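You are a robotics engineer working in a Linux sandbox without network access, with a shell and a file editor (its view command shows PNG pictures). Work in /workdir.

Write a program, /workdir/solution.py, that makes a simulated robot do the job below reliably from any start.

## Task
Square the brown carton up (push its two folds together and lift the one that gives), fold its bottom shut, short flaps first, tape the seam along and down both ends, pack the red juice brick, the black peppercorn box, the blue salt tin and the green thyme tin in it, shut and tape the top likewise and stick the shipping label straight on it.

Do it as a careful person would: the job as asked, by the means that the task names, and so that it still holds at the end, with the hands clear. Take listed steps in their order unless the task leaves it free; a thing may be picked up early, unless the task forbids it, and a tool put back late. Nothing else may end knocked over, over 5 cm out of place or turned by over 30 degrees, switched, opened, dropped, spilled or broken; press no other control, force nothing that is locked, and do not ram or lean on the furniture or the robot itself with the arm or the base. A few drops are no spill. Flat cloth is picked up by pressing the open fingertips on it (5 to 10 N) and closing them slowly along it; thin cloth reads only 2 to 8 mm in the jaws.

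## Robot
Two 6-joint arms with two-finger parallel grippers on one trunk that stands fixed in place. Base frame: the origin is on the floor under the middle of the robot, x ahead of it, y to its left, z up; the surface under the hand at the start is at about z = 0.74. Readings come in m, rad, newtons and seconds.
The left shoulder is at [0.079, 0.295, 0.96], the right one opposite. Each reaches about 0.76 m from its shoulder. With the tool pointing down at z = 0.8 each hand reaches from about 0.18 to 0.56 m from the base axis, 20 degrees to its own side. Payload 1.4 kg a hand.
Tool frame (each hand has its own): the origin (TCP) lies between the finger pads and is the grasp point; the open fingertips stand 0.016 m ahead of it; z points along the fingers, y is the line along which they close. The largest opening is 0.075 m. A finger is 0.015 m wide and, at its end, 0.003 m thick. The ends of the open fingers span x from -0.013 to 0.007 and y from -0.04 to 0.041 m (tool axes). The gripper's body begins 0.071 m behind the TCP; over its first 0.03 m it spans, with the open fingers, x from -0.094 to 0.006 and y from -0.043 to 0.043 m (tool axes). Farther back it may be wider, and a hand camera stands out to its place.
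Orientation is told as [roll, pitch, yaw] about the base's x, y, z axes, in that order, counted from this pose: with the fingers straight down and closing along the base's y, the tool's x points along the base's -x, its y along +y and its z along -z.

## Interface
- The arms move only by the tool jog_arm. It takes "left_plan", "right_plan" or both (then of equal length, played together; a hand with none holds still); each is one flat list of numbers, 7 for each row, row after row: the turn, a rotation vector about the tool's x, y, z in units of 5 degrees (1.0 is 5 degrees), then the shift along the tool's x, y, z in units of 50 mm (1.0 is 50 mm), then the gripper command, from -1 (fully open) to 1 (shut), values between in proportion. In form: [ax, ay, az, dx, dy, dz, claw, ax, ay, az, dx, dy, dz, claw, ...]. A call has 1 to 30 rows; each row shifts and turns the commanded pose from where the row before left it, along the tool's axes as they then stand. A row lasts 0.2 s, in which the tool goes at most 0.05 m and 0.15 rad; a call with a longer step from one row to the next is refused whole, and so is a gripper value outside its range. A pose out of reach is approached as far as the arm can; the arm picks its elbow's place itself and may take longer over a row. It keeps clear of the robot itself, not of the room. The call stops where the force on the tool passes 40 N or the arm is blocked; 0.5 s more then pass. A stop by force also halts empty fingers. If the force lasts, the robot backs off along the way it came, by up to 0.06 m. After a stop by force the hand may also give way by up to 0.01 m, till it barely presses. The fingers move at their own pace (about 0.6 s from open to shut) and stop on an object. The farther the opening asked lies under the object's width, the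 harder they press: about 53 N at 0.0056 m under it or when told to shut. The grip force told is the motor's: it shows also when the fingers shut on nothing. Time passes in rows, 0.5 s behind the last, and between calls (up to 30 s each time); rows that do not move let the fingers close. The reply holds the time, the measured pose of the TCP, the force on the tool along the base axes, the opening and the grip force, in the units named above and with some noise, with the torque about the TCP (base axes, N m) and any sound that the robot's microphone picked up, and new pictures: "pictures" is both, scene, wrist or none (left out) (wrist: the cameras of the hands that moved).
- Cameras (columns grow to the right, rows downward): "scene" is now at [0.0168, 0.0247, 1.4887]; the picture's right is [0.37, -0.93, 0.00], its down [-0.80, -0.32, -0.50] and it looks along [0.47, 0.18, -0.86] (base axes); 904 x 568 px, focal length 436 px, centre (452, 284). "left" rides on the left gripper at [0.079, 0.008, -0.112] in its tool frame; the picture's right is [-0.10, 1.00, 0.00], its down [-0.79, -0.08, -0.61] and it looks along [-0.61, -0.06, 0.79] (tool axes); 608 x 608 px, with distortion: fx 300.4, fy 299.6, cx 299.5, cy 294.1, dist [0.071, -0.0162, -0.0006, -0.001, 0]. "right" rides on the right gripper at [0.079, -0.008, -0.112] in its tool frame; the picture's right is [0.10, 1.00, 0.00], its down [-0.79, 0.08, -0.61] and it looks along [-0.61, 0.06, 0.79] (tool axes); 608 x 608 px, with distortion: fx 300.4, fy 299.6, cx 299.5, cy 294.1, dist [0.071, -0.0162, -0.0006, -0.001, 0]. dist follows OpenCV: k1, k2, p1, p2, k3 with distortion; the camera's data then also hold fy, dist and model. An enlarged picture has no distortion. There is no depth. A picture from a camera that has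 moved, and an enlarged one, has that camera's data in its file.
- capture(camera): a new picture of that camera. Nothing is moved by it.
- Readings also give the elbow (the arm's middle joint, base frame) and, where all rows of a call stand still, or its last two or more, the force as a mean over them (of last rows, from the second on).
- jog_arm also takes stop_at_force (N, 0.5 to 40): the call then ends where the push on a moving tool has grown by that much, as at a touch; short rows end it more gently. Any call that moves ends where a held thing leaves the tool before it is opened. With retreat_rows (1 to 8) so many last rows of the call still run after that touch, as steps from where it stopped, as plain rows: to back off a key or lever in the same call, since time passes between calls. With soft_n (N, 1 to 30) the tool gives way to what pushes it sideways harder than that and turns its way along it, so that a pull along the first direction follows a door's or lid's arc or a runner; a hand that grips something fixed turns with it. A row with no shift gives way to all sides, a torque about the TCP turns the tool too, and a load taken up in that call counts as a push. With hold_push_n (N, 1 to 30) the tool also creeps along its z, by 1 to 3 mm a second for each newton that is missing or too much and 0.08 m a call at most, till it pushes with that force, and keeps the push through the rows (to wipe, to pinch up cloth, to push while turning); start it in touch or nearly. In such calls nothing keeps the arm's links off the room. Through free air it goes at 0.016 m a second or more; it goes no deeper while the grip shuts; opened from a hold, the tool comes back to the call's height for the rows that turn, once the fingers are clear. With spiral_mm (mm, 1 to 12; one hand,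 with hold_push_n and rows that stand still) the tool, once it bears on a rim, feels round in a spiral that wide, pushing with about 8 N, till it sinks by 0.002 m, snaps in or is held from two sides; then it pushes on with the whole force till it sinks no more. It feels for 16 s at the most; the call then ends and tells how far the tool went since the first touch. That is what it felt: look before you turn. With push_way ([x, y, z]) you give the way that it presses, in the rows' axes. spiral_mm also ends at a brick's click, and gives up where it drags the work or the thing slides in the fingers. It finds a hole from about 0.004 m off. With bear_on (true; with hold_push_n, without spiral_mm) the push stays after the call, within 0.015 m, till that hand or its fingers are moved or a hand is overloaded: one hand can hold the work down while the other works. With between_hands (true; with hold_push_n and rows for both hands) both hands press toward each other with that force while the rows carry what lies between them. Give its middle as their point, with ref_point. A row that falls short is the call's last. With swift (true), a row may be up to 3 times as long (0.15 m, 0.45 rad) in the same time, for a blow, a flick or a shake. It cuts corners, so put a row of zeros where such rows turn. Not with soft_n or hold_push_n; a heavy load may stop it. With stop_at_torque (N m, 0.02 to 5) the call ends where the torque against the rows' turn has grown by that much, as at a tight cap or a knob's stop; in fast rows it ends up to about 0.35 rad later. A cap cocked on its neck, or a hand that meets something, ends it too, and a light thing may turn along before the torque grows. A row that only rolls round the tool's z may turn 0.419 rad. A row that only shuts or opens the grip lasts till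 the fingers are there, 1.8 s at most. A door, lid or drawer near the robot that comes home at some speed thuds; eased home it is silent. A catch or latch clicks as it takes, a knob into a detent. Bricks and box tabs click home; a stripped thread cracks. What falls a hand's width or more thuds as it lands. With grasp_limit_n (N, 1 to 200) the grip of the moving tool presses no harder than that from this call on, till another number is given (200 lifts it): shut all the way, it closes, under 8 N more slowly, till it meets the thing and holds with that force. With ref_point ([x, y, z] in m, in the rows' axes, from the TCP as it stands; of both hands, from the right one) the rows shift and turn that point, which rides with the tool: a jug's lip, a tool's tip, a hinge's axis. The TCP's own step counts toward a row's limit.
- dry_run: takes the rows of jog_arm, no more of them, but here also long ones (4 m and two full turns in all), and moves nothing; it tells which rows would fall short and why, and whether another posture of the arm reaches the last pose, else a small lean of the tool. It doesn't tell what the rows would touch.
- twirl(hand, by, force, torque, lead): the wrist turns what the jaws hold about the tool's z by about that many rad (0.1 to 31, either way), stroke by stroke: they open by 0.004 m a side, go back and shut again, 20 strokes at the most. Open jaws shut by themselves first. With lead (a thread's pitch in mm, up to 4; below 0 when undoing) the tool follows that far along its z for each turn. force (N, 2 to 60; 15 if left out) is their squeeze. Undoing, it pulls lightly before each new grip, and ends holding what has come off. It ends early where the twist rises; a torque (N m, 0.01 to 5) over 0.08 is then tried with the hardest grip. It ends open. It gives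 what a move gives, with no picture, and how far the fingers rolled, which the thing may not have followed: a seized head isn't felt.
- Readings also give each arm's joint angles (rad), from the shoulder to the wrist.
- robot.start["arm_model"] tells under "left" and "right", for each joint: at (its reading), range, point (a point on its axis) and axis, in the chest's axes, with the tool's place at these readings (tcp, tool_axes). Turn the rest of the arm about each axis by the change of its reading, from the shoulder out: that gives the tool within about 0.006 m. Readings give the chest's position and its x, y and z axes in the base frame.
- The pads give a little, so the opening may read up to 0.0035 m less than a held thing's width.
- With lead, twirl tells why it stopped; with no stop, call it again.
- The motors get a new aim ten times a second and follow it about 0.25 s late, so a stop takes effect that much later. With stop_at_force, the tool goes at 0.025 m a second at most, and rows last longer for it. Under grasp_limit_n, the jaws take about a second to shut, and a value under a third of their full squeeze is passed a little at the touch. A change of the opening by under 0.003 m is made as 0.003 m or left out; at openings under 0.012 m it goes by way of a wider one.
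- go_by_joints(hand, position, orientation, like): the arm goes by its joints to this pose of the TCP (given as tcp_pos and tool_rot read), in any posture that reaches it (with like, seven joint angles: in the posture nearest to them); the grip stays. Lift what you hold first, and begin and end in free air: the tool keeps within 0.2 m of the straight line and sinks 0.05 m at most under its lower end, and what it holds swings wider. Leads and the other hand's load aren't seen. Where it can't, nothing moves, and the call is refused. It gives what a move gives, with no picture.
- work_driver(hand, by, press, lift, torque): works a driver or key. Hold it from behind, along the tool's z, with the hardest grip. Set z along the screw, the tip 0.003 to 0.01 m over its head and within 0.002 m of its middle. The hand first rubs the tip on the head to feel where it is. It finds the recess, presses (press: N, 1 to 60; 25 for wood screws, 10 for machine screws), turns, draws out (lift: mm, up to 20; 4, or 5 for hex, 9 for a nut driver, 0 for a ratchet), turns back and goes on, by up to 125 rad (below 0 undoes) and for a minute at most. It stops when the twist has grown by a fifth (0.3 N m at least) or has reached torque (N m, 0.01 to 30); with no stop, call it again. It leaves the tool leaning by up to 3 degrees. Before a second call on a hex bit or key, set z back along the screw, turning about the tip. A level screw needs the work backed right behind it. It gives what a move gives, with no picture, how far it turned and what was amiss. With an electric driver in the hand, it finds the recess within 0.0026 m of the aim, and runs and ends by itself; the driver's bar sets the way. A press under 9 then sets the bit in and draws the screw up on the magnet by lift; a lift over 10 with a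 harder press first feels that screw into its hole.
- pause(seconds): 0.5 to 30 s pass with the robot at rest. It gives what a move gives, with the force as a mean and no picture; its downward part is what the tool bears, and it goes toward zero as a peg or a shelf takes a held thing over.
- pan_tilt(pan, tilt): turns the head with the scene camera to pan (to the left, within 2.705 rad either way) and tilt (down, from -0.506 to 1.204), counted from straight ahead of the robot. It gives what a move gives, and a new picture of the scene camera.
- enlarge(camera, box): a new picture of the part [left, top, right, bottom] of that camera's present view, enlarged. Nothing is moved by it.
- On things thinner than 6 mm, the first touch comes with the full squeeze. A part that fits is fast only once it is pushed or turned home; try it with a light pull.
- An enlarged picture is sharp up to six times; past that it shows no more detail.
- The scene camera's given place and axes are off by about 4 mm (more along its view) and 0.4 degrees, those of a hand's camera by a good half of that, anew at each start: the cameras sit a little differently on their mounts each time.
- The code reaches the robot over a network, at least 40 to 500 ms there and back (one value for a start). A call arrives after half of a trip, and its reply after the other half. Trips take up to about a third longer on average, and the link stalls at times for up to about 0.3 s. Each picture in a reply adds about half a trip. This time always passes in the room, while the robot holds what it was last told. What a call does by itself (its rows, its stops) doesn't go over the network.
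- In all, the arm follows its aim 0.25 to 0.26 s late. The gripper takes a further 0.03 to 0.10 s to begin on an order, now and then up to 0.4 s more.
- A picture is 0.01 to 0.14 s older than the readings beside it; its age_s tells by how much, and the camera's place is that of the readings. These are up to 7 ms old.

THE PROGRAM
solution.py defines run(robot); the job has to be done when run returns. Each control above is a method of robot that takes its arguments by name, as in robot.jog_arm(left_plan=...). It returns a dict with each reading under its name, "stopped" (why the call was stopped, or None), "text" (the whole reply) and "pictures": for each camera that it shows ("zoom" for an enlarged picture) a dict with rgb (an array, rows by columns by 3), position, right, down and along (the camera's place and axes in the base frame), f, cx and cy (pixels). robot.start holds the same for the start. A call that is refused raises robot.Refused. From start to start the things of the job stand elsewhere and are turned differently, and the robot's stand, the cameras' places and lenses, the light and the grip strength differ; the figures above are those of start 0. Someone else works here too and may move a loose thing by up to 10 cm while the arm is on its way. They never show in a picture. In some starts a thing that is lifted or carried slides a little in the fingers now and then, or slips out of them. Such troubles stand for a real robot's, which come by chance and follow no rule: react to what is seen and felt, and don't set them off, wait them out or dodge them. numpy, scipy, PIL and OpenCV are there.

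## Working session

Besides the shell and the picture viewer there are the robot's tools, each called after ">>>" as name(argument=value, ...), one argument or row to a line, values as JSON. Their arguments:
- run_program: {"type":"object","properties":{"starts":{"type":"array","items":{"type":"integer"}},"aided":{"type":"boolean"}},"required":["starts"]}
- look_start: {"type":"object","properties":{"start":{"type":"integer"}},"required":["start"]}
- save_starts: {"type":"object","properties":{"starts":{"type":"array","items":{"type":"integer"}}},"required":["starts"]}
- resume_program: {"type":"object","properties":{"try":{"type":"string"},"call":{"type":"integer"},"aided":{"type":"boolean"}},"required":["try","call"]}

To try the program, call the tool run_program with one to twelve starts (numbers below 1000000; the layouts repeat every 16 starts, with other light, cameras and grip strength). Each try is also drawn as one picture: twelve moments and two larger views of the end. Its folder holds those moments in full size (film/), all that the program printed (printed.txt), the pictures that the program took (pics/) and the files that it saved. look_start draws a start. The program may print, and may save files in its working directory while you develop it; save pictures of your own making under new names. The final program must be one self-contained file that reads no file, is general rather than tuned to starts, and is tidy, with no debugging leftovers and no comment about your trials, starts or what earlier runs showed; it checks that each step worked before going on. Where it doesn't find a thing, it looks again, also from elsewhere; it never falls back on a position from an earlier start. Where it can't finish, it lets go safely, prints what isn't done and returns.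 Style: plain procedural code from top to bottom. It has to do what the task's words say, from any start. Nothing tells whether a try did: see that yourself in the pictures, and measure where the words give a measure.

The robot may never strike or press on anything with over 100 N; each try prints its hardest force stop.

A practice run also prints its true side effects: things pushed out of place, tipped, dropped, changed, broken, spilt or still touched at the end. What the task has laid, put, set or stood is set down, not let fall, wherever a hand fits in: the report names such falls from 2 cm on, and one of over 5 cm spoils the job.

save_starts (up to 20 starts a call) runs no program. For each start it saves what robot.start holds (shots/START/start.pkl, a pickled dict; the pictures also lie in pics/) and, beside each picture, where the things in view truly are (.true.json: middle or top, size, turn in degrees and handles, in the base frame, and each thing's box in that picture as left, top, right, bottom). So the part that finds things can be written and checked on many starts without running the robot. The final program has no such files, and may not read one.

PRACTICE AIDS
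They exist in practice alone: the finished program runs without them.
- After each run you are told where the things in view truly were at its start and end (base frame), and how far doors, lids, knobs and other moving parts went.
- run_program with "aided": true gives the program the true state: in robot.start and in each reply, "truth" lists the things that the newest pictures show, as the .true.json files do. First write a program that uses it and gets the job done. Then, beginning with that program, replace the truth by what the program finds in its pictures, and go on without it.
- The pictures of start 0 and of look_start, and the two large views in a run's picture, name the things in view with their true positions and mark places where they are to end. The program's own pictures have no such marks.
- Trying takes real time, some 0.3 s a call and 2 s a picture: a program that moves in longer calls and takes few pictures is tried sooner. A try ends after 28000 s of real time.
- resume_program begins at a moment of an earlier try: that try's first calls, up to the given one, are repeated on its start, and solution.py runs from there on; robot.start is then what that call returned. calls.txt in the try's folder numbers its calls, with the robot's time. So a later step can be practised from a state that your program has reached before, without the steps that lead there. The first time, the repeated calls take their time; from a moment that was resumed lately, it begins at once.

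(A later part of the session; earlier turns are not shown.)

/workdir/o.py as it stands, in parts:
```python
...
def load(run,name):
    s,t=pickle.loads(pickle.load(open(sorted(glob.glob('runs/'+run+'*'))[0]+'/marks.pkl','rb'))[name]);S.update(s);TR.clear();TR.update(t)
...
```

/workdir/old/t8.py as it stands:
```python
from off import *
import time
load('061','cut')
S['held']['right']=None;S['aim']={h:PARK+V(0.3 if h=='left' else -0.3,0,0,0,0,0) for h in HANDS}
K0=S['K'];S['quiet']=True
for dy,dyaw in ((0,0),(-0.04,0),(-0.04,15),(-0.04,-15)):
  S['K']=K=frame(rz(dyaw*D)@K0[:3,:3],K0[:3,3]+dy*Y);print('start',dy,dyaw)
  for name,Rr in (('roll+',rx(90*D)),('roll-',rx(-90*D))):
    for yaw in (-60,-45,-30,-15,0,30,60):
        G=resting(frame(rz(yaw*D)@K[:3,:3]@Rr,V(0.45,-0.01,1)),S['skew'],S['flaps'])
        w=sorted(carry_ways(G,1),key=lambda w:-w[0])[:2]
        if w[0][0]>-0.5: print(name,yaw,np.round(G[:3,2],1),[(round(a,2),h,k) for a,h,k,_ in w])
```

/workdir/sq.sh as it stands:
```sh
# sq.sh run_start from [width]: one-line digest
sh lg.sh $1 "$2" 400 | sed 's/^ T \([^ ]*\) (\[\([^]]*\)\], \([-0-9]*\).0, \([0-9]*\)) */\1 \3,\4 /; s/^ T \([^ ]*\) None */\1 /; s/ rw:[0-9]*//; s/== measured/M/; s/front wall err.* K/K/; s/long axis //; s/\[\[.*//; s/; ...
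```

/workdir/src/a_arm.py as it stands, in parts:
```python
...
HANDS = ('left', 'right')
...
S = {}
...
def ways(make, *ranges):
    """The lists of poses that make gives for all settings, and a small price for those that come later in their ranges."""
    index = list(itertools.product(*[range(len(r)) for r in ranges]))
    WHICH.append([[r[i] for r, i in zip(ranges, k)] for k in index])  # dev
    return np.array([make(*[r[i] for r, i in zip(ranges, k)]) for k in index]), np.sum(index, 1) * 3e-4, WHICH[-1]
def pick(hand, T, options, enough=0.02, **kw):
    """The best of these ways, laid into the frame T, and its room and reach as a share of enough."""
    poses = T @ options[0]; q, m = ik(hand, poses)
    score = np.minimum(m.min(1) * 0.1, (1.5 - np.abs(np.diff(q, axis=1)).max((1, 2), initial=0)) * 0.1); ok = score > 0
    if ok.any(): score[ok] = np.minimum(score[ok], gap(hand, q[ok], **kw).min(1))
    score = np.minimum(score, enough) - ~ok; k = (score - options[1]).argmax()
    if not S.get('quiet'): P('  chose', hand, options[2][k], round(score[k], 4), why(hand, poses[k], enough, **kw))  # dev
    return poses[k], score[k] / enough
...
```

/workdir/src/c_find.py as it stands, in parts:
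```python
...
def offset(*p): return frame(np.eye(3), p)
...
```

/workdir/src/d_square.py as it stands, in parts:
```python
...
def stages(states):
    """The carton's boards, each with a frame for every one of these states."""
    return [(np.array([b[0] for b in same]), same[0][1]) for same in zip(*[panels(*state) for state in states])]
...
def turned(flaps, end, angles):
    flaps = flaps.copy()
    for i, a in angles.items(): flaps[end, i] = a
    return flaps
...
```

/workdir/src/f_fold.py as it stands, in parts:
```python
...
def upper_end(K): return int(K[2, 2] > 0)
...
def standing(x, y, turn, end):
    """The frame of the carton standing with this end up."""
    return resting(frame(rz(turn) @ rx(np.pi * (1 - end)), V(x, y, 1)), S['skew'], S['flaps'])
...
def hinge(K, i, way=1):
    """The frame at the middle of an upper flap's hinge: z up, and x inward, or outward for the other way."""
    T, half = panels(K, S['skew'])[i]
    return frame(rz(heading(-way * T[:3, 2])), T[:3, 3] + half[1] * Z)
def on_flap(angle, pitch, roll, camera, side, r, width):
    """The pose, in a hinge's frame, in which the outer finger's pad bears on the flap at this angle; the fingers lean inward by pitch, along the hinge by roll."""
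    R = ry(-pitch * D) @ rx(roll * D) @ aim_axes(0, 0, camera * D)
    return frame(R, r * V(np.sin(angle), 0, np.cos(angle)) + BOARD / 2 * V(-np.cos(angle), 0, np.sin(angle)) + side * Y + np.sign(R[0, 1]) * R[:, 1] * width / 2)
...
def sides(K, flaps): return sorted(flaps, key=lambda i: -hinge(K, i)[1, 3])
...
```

```bash
cd /workdir && sed -n '492,625p' runs/088_start22/log.txt | grep -v '^#' | sed 's/  */ /g; s/(\[0[^)]*)//; s/lw:[0-9]* //; s/rw:[0-9]*//' | cut -c1-120 | awk '/^ T/{printf "%s", $0; next}{print}' | cut -c1-190
```

```text
STEP <lambda> 290 503
 chose left [-60, -0.04, -90, -15] -1.0662 {'reach': ((-0.66), 5, [-0.3, 1.1, 0.9, 2.2, -1.0, -1.5]), 'carton': ((-0.036
 chose right [30, 0.02, -90, -15] 0.008 {}
 T turn  bbf:-46 lbf:12  l [ 0.214 0.292 -0.283] [ 1. -0.2 -0.9] r [ 0.094 0.018 -0.102] [1.8 0.5 6. ]
 T turn  bbf:-46 lbf:26  l [ 0.214 0.292 -0.283] [ 1. -0.2 -0.8] r [ 0.08 0.017 -0.098] [1.1 0.3 5.9]
 T turn  bbf:-46 lbf:39  l [ 0.214 0.292 -0.283] [ 1. -0.2 -0.8] r [ 0.067 0.016 -0.091] [0.7 1. 6. ]
 T turn  bbf:-46 fbf:-3 lbf:52  l [ 0.214 0.292 -0.283] [ 0.9 -0.2 -0.8] r [ 0.058 0.016 -0.082] [0.4 1.5 6.1]
 T press  bbf:-46 fbf:-2 lbf:52  l [ 0.214 0.293 -0.283] [ 0.9 -0.2 -0.8] r [ 0.052 0.013 -0.065] [-2.3 -0.6 5.9]
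 T press  bbf:-46 fbf:-3 lbf:57  l [ 0.214 0.293 -0.283] [ 0.9 -0.2 -0.8] r [ 0.049 0.013 -0.066] [-2.3 -0.2 8. ]
 T press  bbf:-46 lbf:98  l [ 0.214 0.293 -0.283] [ 0.9 -0.1 -0.7] r [ 0.04 0.012 -0.039] [-1.9 -1.5 2.8]
 shares [0.86 0.75]
 == measured 0.86 front wall err [ 1. 1. -0.] K [0.435 0.03 0.869] long axis 160.0 skew 85.8 [[-1, 55, -46, 1], [1, 1, 0
 T  bbf:-46 lbf:49 lw:86STEP <lambda> 307 528
 chose left [60, 0.04, 90, -15] -1.0847 {'reach': ((-0.85), 0, [-0.2, 1.3, 0.2, 1.9, -1.0, -1.3]), 'carton': ((-0.032), 
 chose right [-45, 0, 90, -15] -0.0008 {'carton': ((-0.001), 8)}
 T turn  bbf:-46 ftf:3 lbf:49 rbf:14  l [ 0.236 0.288 -0.284] [ 0.6 -0.1 -0.5] r [-0.097 -0.002 -0.098] [-0.2 -0.8 5.9]
 T turn  bbf:-46 lbf:49 rbf:26  l [ 0.236 0.288 -0.284] [ 0.6 -0.1 -0.5] r [-0.084 0.001 -0.094] [ 0. -1. 5.4]
 T turn  bbf:-46 ftf:2 lbf:49 rbf:40  l [ 0.235 0.288 -0.284] [ 0.6 -0.1 -0.5] r [-0.073 0.002 -0.087] [ 1.3 -1.7 5.1]
 T turn  bbf:-46 ftf:2 lbf:49 rbf:52  l [ 0.235 0.288 -0.284] [ 0.6 -0.1 -0.5] r [-0.063 0.001 -0.078] [ 0.1 -0.7 5.6]
 T press  bbf:-46 ftf:2 lbf:49 rbf:63  l [ 0.235 0.288 -0.284] [ 0.6 -0.2 -0.5] r [-0.048 0. -0.06 ] [ 2. -0. 4.7]
 T press  bbf:-46 ftf:2 lbf:49 rbf:77  l [ 0.235 0.288 -0.284] [ 0.6 -0.1 -0.4] r [-0.043 -0. -0.053] [2.1 0.2 4.8]
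 T press  bbf:-46 lbf:49 rbf:84  l [ 0.235 0.288 -0.284] [ 0.6 -0.1 -0.4] r [-0.04 0.002 -0.051] [1.6 0.7 5.5]
 shares [0.79 0.64]
 == measured 0.79 front wall err [ 0. 1. -0.] K [0.426 0.031 0.869] long axis 159.2 skew 86.0 [[-2, 55, -46, 44], [1, 1,
 T  bbf:-46 lbf:49 lw:86MARK creased0 324
STEP lock_short_flaps 324 554
 chose right [(0, 0), np.float64(-25.0), np.float64(0.025), 90] 0.008 {}
 chose left [(45, 45), 0, np.float64(0.012), -90] 0.008 {}
 chose left [(55, 55), 30, 0.015, -90] 0.0015 {'arm': ((0.002), 7)}
 T fold  bbf:-46 lbf:54 rbf:49  l [ 0.063 0.006 -0.085] [-2. -0.9 1.5] r [-0.023 -0.021 -0.091] [ 0.8 -0.2 -1.2]
 T fold  bbf:-46 fbf:-2 lbf:62 rbf:60  l [ 0.058 0.006 -0.08 ] [-4.4 -1.6 4.6] r [-0.016 -0.022 -0.084] [ 2. -0.4 -0.9]
 T fold  bbf:-46 lbf:79 rbf:67  l [ 0.053 0.006 -0.069] [-5.4 -1.7 7.5] r [-0.012 -0.023 -0.078] [ 1.7 -0.2 -0.6]
 T fold  bbf:-46 lbf:100 rbf:79  l [ 0.052 0.006 -0.055] [-2.6 -1.1 6. ] r [-0.008 -0.023 -0.065] [ 1.5 -0.1 -0. ]
 T fold  bbf:-46 lbf:100 rbf:90  l [ 0.052 0.006 -0.055] [-2.6 -1.1 6.1] r [-0.007 -0.022 -0.052] [ 1.7 -0.2 0.8]
 T fold  bbf:-46 lbf:100 rbf:98  l [ 0.052 0.006 -0.055] [-2.5 -1. 6. ] r [-0.007 -0.022 -0.043] [1.2 0.4 1.7]
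 T held  bbf:-46 lbf:100 rbf:100  l [ 0.087 0.01 -0.122] [ 3.5 1.5 -2.7] r [-0.006 -0.024 -0.039] [ 1.3 -0.4 4.2]
 T fold  bbf:-46 lbf:100 rbf:100  l [-0.022 0.106 -0.103] [ 0.6 0.5 -0.8] r [-0.005 -0.024 -0.039] [1.3 0.3 4.2]
 T fold  bbf:-27 lbf:100 rbf:101  l [-0.02 0.089 -0.115] [ 0.6 -1.1 -0.9] r [-0.005 -0.022 -0.039] [1.1 2.2 4.3]
 T fold  bbf:-7 lbf:100 rbf:100  l [-0.018 0.066 -0.123] [-0.3 -2.9 -0.4] r [-0.002 -0.015 -0.041] [0.7 3.5 4.2]
 T fold  bbf:15 ftf:3 lbf:99 rbf:99  l [-0.016 0.049 -0.116] [ 0.3 -2.8 0.8] r [-0.002 -0.013 -0.042] [0.5 3. 4.2]
 T fold  bbf:36 ftf:4 lbf:98 rbf:98  l [-0.016 0.034 -0.107] [-0.9 -3.3 2.1] r [-0.002 -0.013 -0.042] [0.5 2.3 4.1]
 T fold  bbf:52 ftf:5 lbf:99 rbf:98  l [-0.016 0.024 -0.099] [-2.2 -4.2 4.8] r [-0.002 -0.014 -0.041] [0.6 1.2 4.1]
 T fold  bbf:56 ftf:6 lbf:102 rbf:102  l [-0.018 0.02 -0.095] [-4. -5.6 8.3] r [-0.003 -0.022 -0.037] [0.8 0.4 3.7]
 T over  bbf:90 lbf:90 rbf:90  l [-0.019 0.015 -0.07 ] [-2.3 -2.3 8.9] r [-0.037 -0.42 -0.272] [-0.6 -0.1 0.2]
 shares [0.8 0.53]
 == measured 0.80 front wall err [-0. -0. -0.] K [0.429 0.014 0.869] long axis 157.1 skew 87.2 [[-2, 86, 43, 86], [2, 1,
 T  bbf:44 lbf:84 lw:87MARK locked0 351
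```

```bash
cd /workdir && cat o.py t8.py ed.py; cat src/h_pack.py
```

```text
# offline helper: from o import *; load('082_start10','surveyed'); p=pic(file)
import json,glob,time,sys,pickle,re
for f in sorted(glob.glob('src/*.py')): exec(compile(open(f).read(),f,'exec'),globals())
def P(*a): print(*a)
def load(run,name):
    s,t=pickle.loads(pickle.load(open(sorted(glob.glob('runs/'+run+'*'))[0]+'/marks.pkl','rb'))[name]);S.update(s);TR.clear();TR.update(t)
def joints(h): return S['aim'][h]
def pic(f):
    p=json.load(open(f[:-4]+'.json'));p={k:(np.array(v) if isinstance(v,list) else v) for k,v in p.items()};p['rgb']=cv2.imread(f)[:,:,::-1].copy();p=picture(p)
    if 'zoom' in f or 'scene' in f: p['T']=p['T']@nudge(S.get('head',np.zeros(6)))
    return p
from o import *
load('087_start17','s4'); S['quiet']=True; end=0
def folding_ways(K, flaps, i, hand, top=55):
    end = upper_end(K); angles = np.r_[np.linspace(flaps[end, i], top * D, 5), np.linspace(top, 88, 4)[1:] * D]
    def way(roll, side, camera, last):
        T = [on_flap(a, p, roll, camera, side, 0.058, w) for a, p, w in zip(angles, np.r_[-angles[:5] / D, np.linspace(-top, last, 4)[1:]], [0] * 5 + [0.035] * 3)]
        return [T[0] @ offset(0, 0, -0.04)] + T + [shifted(T[-1], V(-0.03, 0, 0.09))]
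    moving = stages([(K, S['skew'], turned(flaps, end, {i: a})) for a in [angles[0], *angles, angles[-1]]])
    o=ways(way, (0,15,-15,30,-30,45,-45,60,-60), (0, 0.02, -0.02, 0.04, -0.04), (90, -90), (-15, 0,-30))
    return pick(hand, hinge(K, i), o, 0.008, width=0.035, touch=['carton'], tips=12, skip=['arm'], carton=moving)
for top in (55,45):
 for x,y in ((0.415,-0.045),(0.40,0.0),(0.45,0)):
  print(top,x,y)
  for psi in (60,75,90,105,120,140,162):
    K=standing(x,y,psi*D,end)
    print('  ',psi,[[round(float(folding_ways(K,S['flaps'],i,h,top)[1]),1) for h in HANDS] for i in (1,3)])
def sub(f,*pairs):
    s=open('src/'+f).read()
    for a,b in zip(pairs[::2],pairs[1::2]):
        assert s.count(a)==1,(f,s.count(a),a[:60]);s=s.replace(a,b)
    open('src/'+f,'w').write(s)
# ---- packing
FLOOR = TABLE + 2 * BOARD + 0.001
SLOTS = {'red juice brick': (-0.05, 0.034), 'black peppercorn box': (-0.05, -0.034), 'blue salt tin': (0.035, 0.034), 'green thyme tin': (0.035, -0.034)}
def bending_ways(K, flaps, i, angle):
    boards = panels(K, S['skew'], flaps); F, half = boards.pop(8 + (i + 2) % 4); sense = np.sign(angle)
    steps = [turned(flaps, 1, {i: a}) for a in np.linspace(flaps[1, i], angle * D, 9)]
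    def way(*how):
        T = pinch(half[0], *how)
        return [shifted(T, -0.05 * T[:3, 2]), T]
    R, rating = pick('right', F, ways(way, (1, -1), (120, 105, 135), half[0] - V(0.012, 0.027), (1, -1)), 0.012, width=0.03, skip=['arm'], carton=boards); yield R, rating, steps
    pitches = [(p, q) for p in (55, 45) for q in (40, 50)] if sense > 0 else [(p, q) for p in (0, -10, -20, -30) for q in (-20, -30)]
    L, rating = sweep('left', K, i, steps, 0.02, 0.058, pitches, ROLLS, (0, -0.02, 0.02), R, V(-0.04, 0, 0.13) if i % 2 else V(0, 0, 0.09), sense); yield L, rating, steps
def bend_flap(i, angle):
    """Hold the carton by the opposite top flap, and bend this one to this angle, from which it springs back."""
    K = S['K']; ((above, hold), _, steps), (L, _, _) = best(*bending_ways(K, S['flaps'], i, angle))
    travel('right', above, 0.03); go('right', hold, speed=0.06); servo('right', hold, limit=4); grab_flap('right')
    travel('left', L[0], 0.02); follow(K, {'left': (i, L, 0.02, 5 if i % 2 else 7)}, steps, hold, np.sign(angle))
    go('left', L[-3], L[-4], L[-5], L[-1]); push('right', hold, 0 * Z); jaws('right', 0.03); go('right', above)
    set_carton(K, S['skew'], turned(steps[-1], 1, {i: min(angle, 0) / 2 * D}))
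def bend(i, angle):
    persist(lambda: bend_flap(i, angle), lambda: measure(1, some_flaps(1, [i], 10)) and (S['flaps'][1, i] < -25 * D if angle < 0 else S['flaps'][1, i] > -15 * D))
def item_grip(half, lean, turn):
    """The hand's pose in an item's frame: the jaws close along its y, on its upper part."""
    return frame(rz(turn * D), 0 * Z) @ tool(lean, 0, 180, (half[0] - half[1]) * 0.5, 0, half[2] - 0.02)
def item_balls(half): return np.column_stack([np.vstack([CORNERS, CORNERS[::2] * V(1, 0, 1), CORNERS[::2] * V(0, 1, 1)]) * (half - 0.006), np.full(16, 0.006)])
def jaws_for(half): return min(2 * half[1] + 0.022, 0.075)
def packing_ways(name, lean):
    """The best way to take this item with the fingers leaning so far, and to set it into the carton."""
    G, half = S['things'][name][0]; K = S['K']; grip = item_grip(half, lean, 0)
    turns = range(0, 360, 20) if abs(half[0] - half[1]) < 0.001 else (0, 180)
    yield pick('left', G, ways(lambda t: [shifted(item_grip(half, lean, t), z * Z) for z in (0.08, 0)], turns), 0.008, width=jaws_for(half), skip=[name])
    def way(tilt, pitch, turn, du):
        T = frame(rx(tilt * D) @ ry(pitch * D) @ rz(turn * D), V(*SLOTS[name], FLOOR - TABLE + half[2] + 0.015) + du * X) @ grip; entry = tool(15, 0, 180, -0.06, 0, 0.215)
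        over = shifted(T, V(0, -T[1, 2] * 0.03, 0.04))
        return [entry, tool(15, 0, 180, -0.02, 0, 0.16), between(tool(15, 0, 180, -0.02, 0, 0.16), over, 0.6), over, T]
    options = ways(way, np.sign(SLOTS[name][1]) * V(12, 17, 22), (0, 6, -6, 12), (0, 10, -10), (0, 0.006, -0.006)); carry('left', inv(grip), item_balls(half))
    rated = pick('left', place(*K[:2, 3], heading(np.sign(K[0, 0]) * K[:3, 0])), options, 0.01, width=2 * half[1] + 0.008, skip=[name]); carry('left', None, None)
    yield rated
def put_in(name):
    """Take an item gently with the left hand, and set it down in its corner of the carton."""
    locate(name); lean, rating = search(lambda a: (r for _, r in packing_ways(name, a)), (0, 8, 15, 22, -8, 32), np.arange(6) * 0.02)
    ((above, grip), _), (way, _) = best(*packing_ways(name, lean)); G, half = S['things'][name][0]; held = inv(item_grip(half, lean, 0))
    take('left', name, inv(G) @ grip, jaws_for(half), 2 * half[1], 10); carry('left', held, item_balls(half)); S['load']['left'] = Z, 0 * Z
    go('left', shifted(pose('left'), 0.08 * Z)); travel('left', way[0], speed=0.15); go('left', way[1]); servo('left', way[1], 1); go('left', *way[2:4], speed=0.08); servo('left', way[3], limit=6)
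    go('left', shifted(way[4], -0.008 * Z), speed=0.05); T = pose('left') @ held
    loc(np.eye(4), name)  # dev
    if T[2, 3] > FLOOR + half[2] + 0.022 or opening('left') < half[1]: raise Failed('the %s does not get to the bottom' % name)
    release('left', 2 * half[1] + 0.01); S['packed'].append(name)
    S['things'].setdefault('packed', []).append(box(frame(rz(heading(T[:3, 0])), V(*T[:2, 3], FLOOR + half[2])), *2 * half))
    go('left', *way[::-1])
    P('   item', TR[name], np.round(T[:3, 3], 3))  # dev
def pack():
    """Spread the top flaps that are in the way, put the items in, and raise the near flap again."""
    near = ends(S['K'])[0]; S['packed'] = []
    bend(sides(S['K'], (0, 2))[0], -85); bend(near, -110)
    mark('spread')  # dev
    for name in SLOTS: persist(lambda: put_in(name), lambda: measure() and name in S['packed'])
    del S['things']['packed']
    mark('filled')  # dev
    bend(near, 55)
```

```bash
cd /workdir && cat > t11.py <<'E'
from o import *
load('088_start22','locked0'); S['quiet']=True; end=0
fl=S['flaps'].copy()
def fw(K, flaps, i, hand, top):
    end = upper_end(K); angles = np.linspace(flaps[end, i]/D, top, 4)
    def way(roll, side, camera):
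        T = [on_flap(a*D, -a, roll, camera, side, 0.056, 0) for a in angles]
        return [T[0] @ offset(0, 0, -0.045)] + T
    moving = stages([(K, S['skew'], turned(flaps, end, {i: a*D})) for a in [angles[0], *angles]])
    o=ways(way, (0,15,-15,30,-30,45,-45,60,-60), (0, 0.04, -0.04, 0.08, -0.08), (90, -90))
    W,r=pick(hand, hinge(K, i), o, 0.008, width=0.01, touch=['carton'], tips=12, skip=['arm'], carton=moving)
    k=np.argmin([np.abs(hinge(K,i)@w-W).max() for w in o[0]])
    return round(float(r),1),o[2][k]
for top in (54,45,35):
 for x,y in ((0.415,-0.045),(0.43,0.02)):
  for psi in (157,167):
    K=standing(x,y,psi*D,end); i=sides(K,(0,2))[1]
    print(top,x,y,psi,[fw(K,fl,i,h,top) for h in HANDS])
E
python t11.py
```

```text
54 0.415 -0.045 157 [(0.5, [-60, 0.08, 90]), (-2.5, [-60, -0.08, 90])]
54 0.415 -0.045 167 [(0.5, [-60, 0.08, 90]), (-2.3, [-60, 0, 90])]
54 0.43 0.02 157 [(0.5, [-60, 0.08, 90]), (-126.9, [-60, -0.08, -90])]
54 0.43 0.02 167 [(0.5, [-60, 0.08, 90]), (-2.5, [-60, -0.08, 90])]
45 0.415 -0.045 157 [(1.0, [-30, 0.08, 90]), (-1.0, [-60, 0, -90])]
45 0.415 -0.045 167 [(1.0, [-30, 0.08, 90]), (1.0, [-60, 0.08, -90])]
45 0.43 0.02 157 [(1.0, [-30, 0.08, 90]), (-126.0, [-60, -0.04, -90])]
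45 0.43 0.02 167 [(1.0, [-30, 0.08, 90]), (0.1, [-60, 0.04, -90])]
35 0.415 -0.045 157 [(1.0, [-30, 0.04, 90]), (0.4, [-60, 0, 90])]
35 0.415 -0.045 167 [(1.0, [-45, 0, 90]), (1.0, [-45, 0, 90])]
35 0.43 0.02 157 [(1.0, [-30, 0, 90]), (-2.1, [-60, -0.04, -90])]
35 0.43 0.02 167 [(1.0, [-30, 0, 90]), (1.0, [-60, 0.08, -90])]
```

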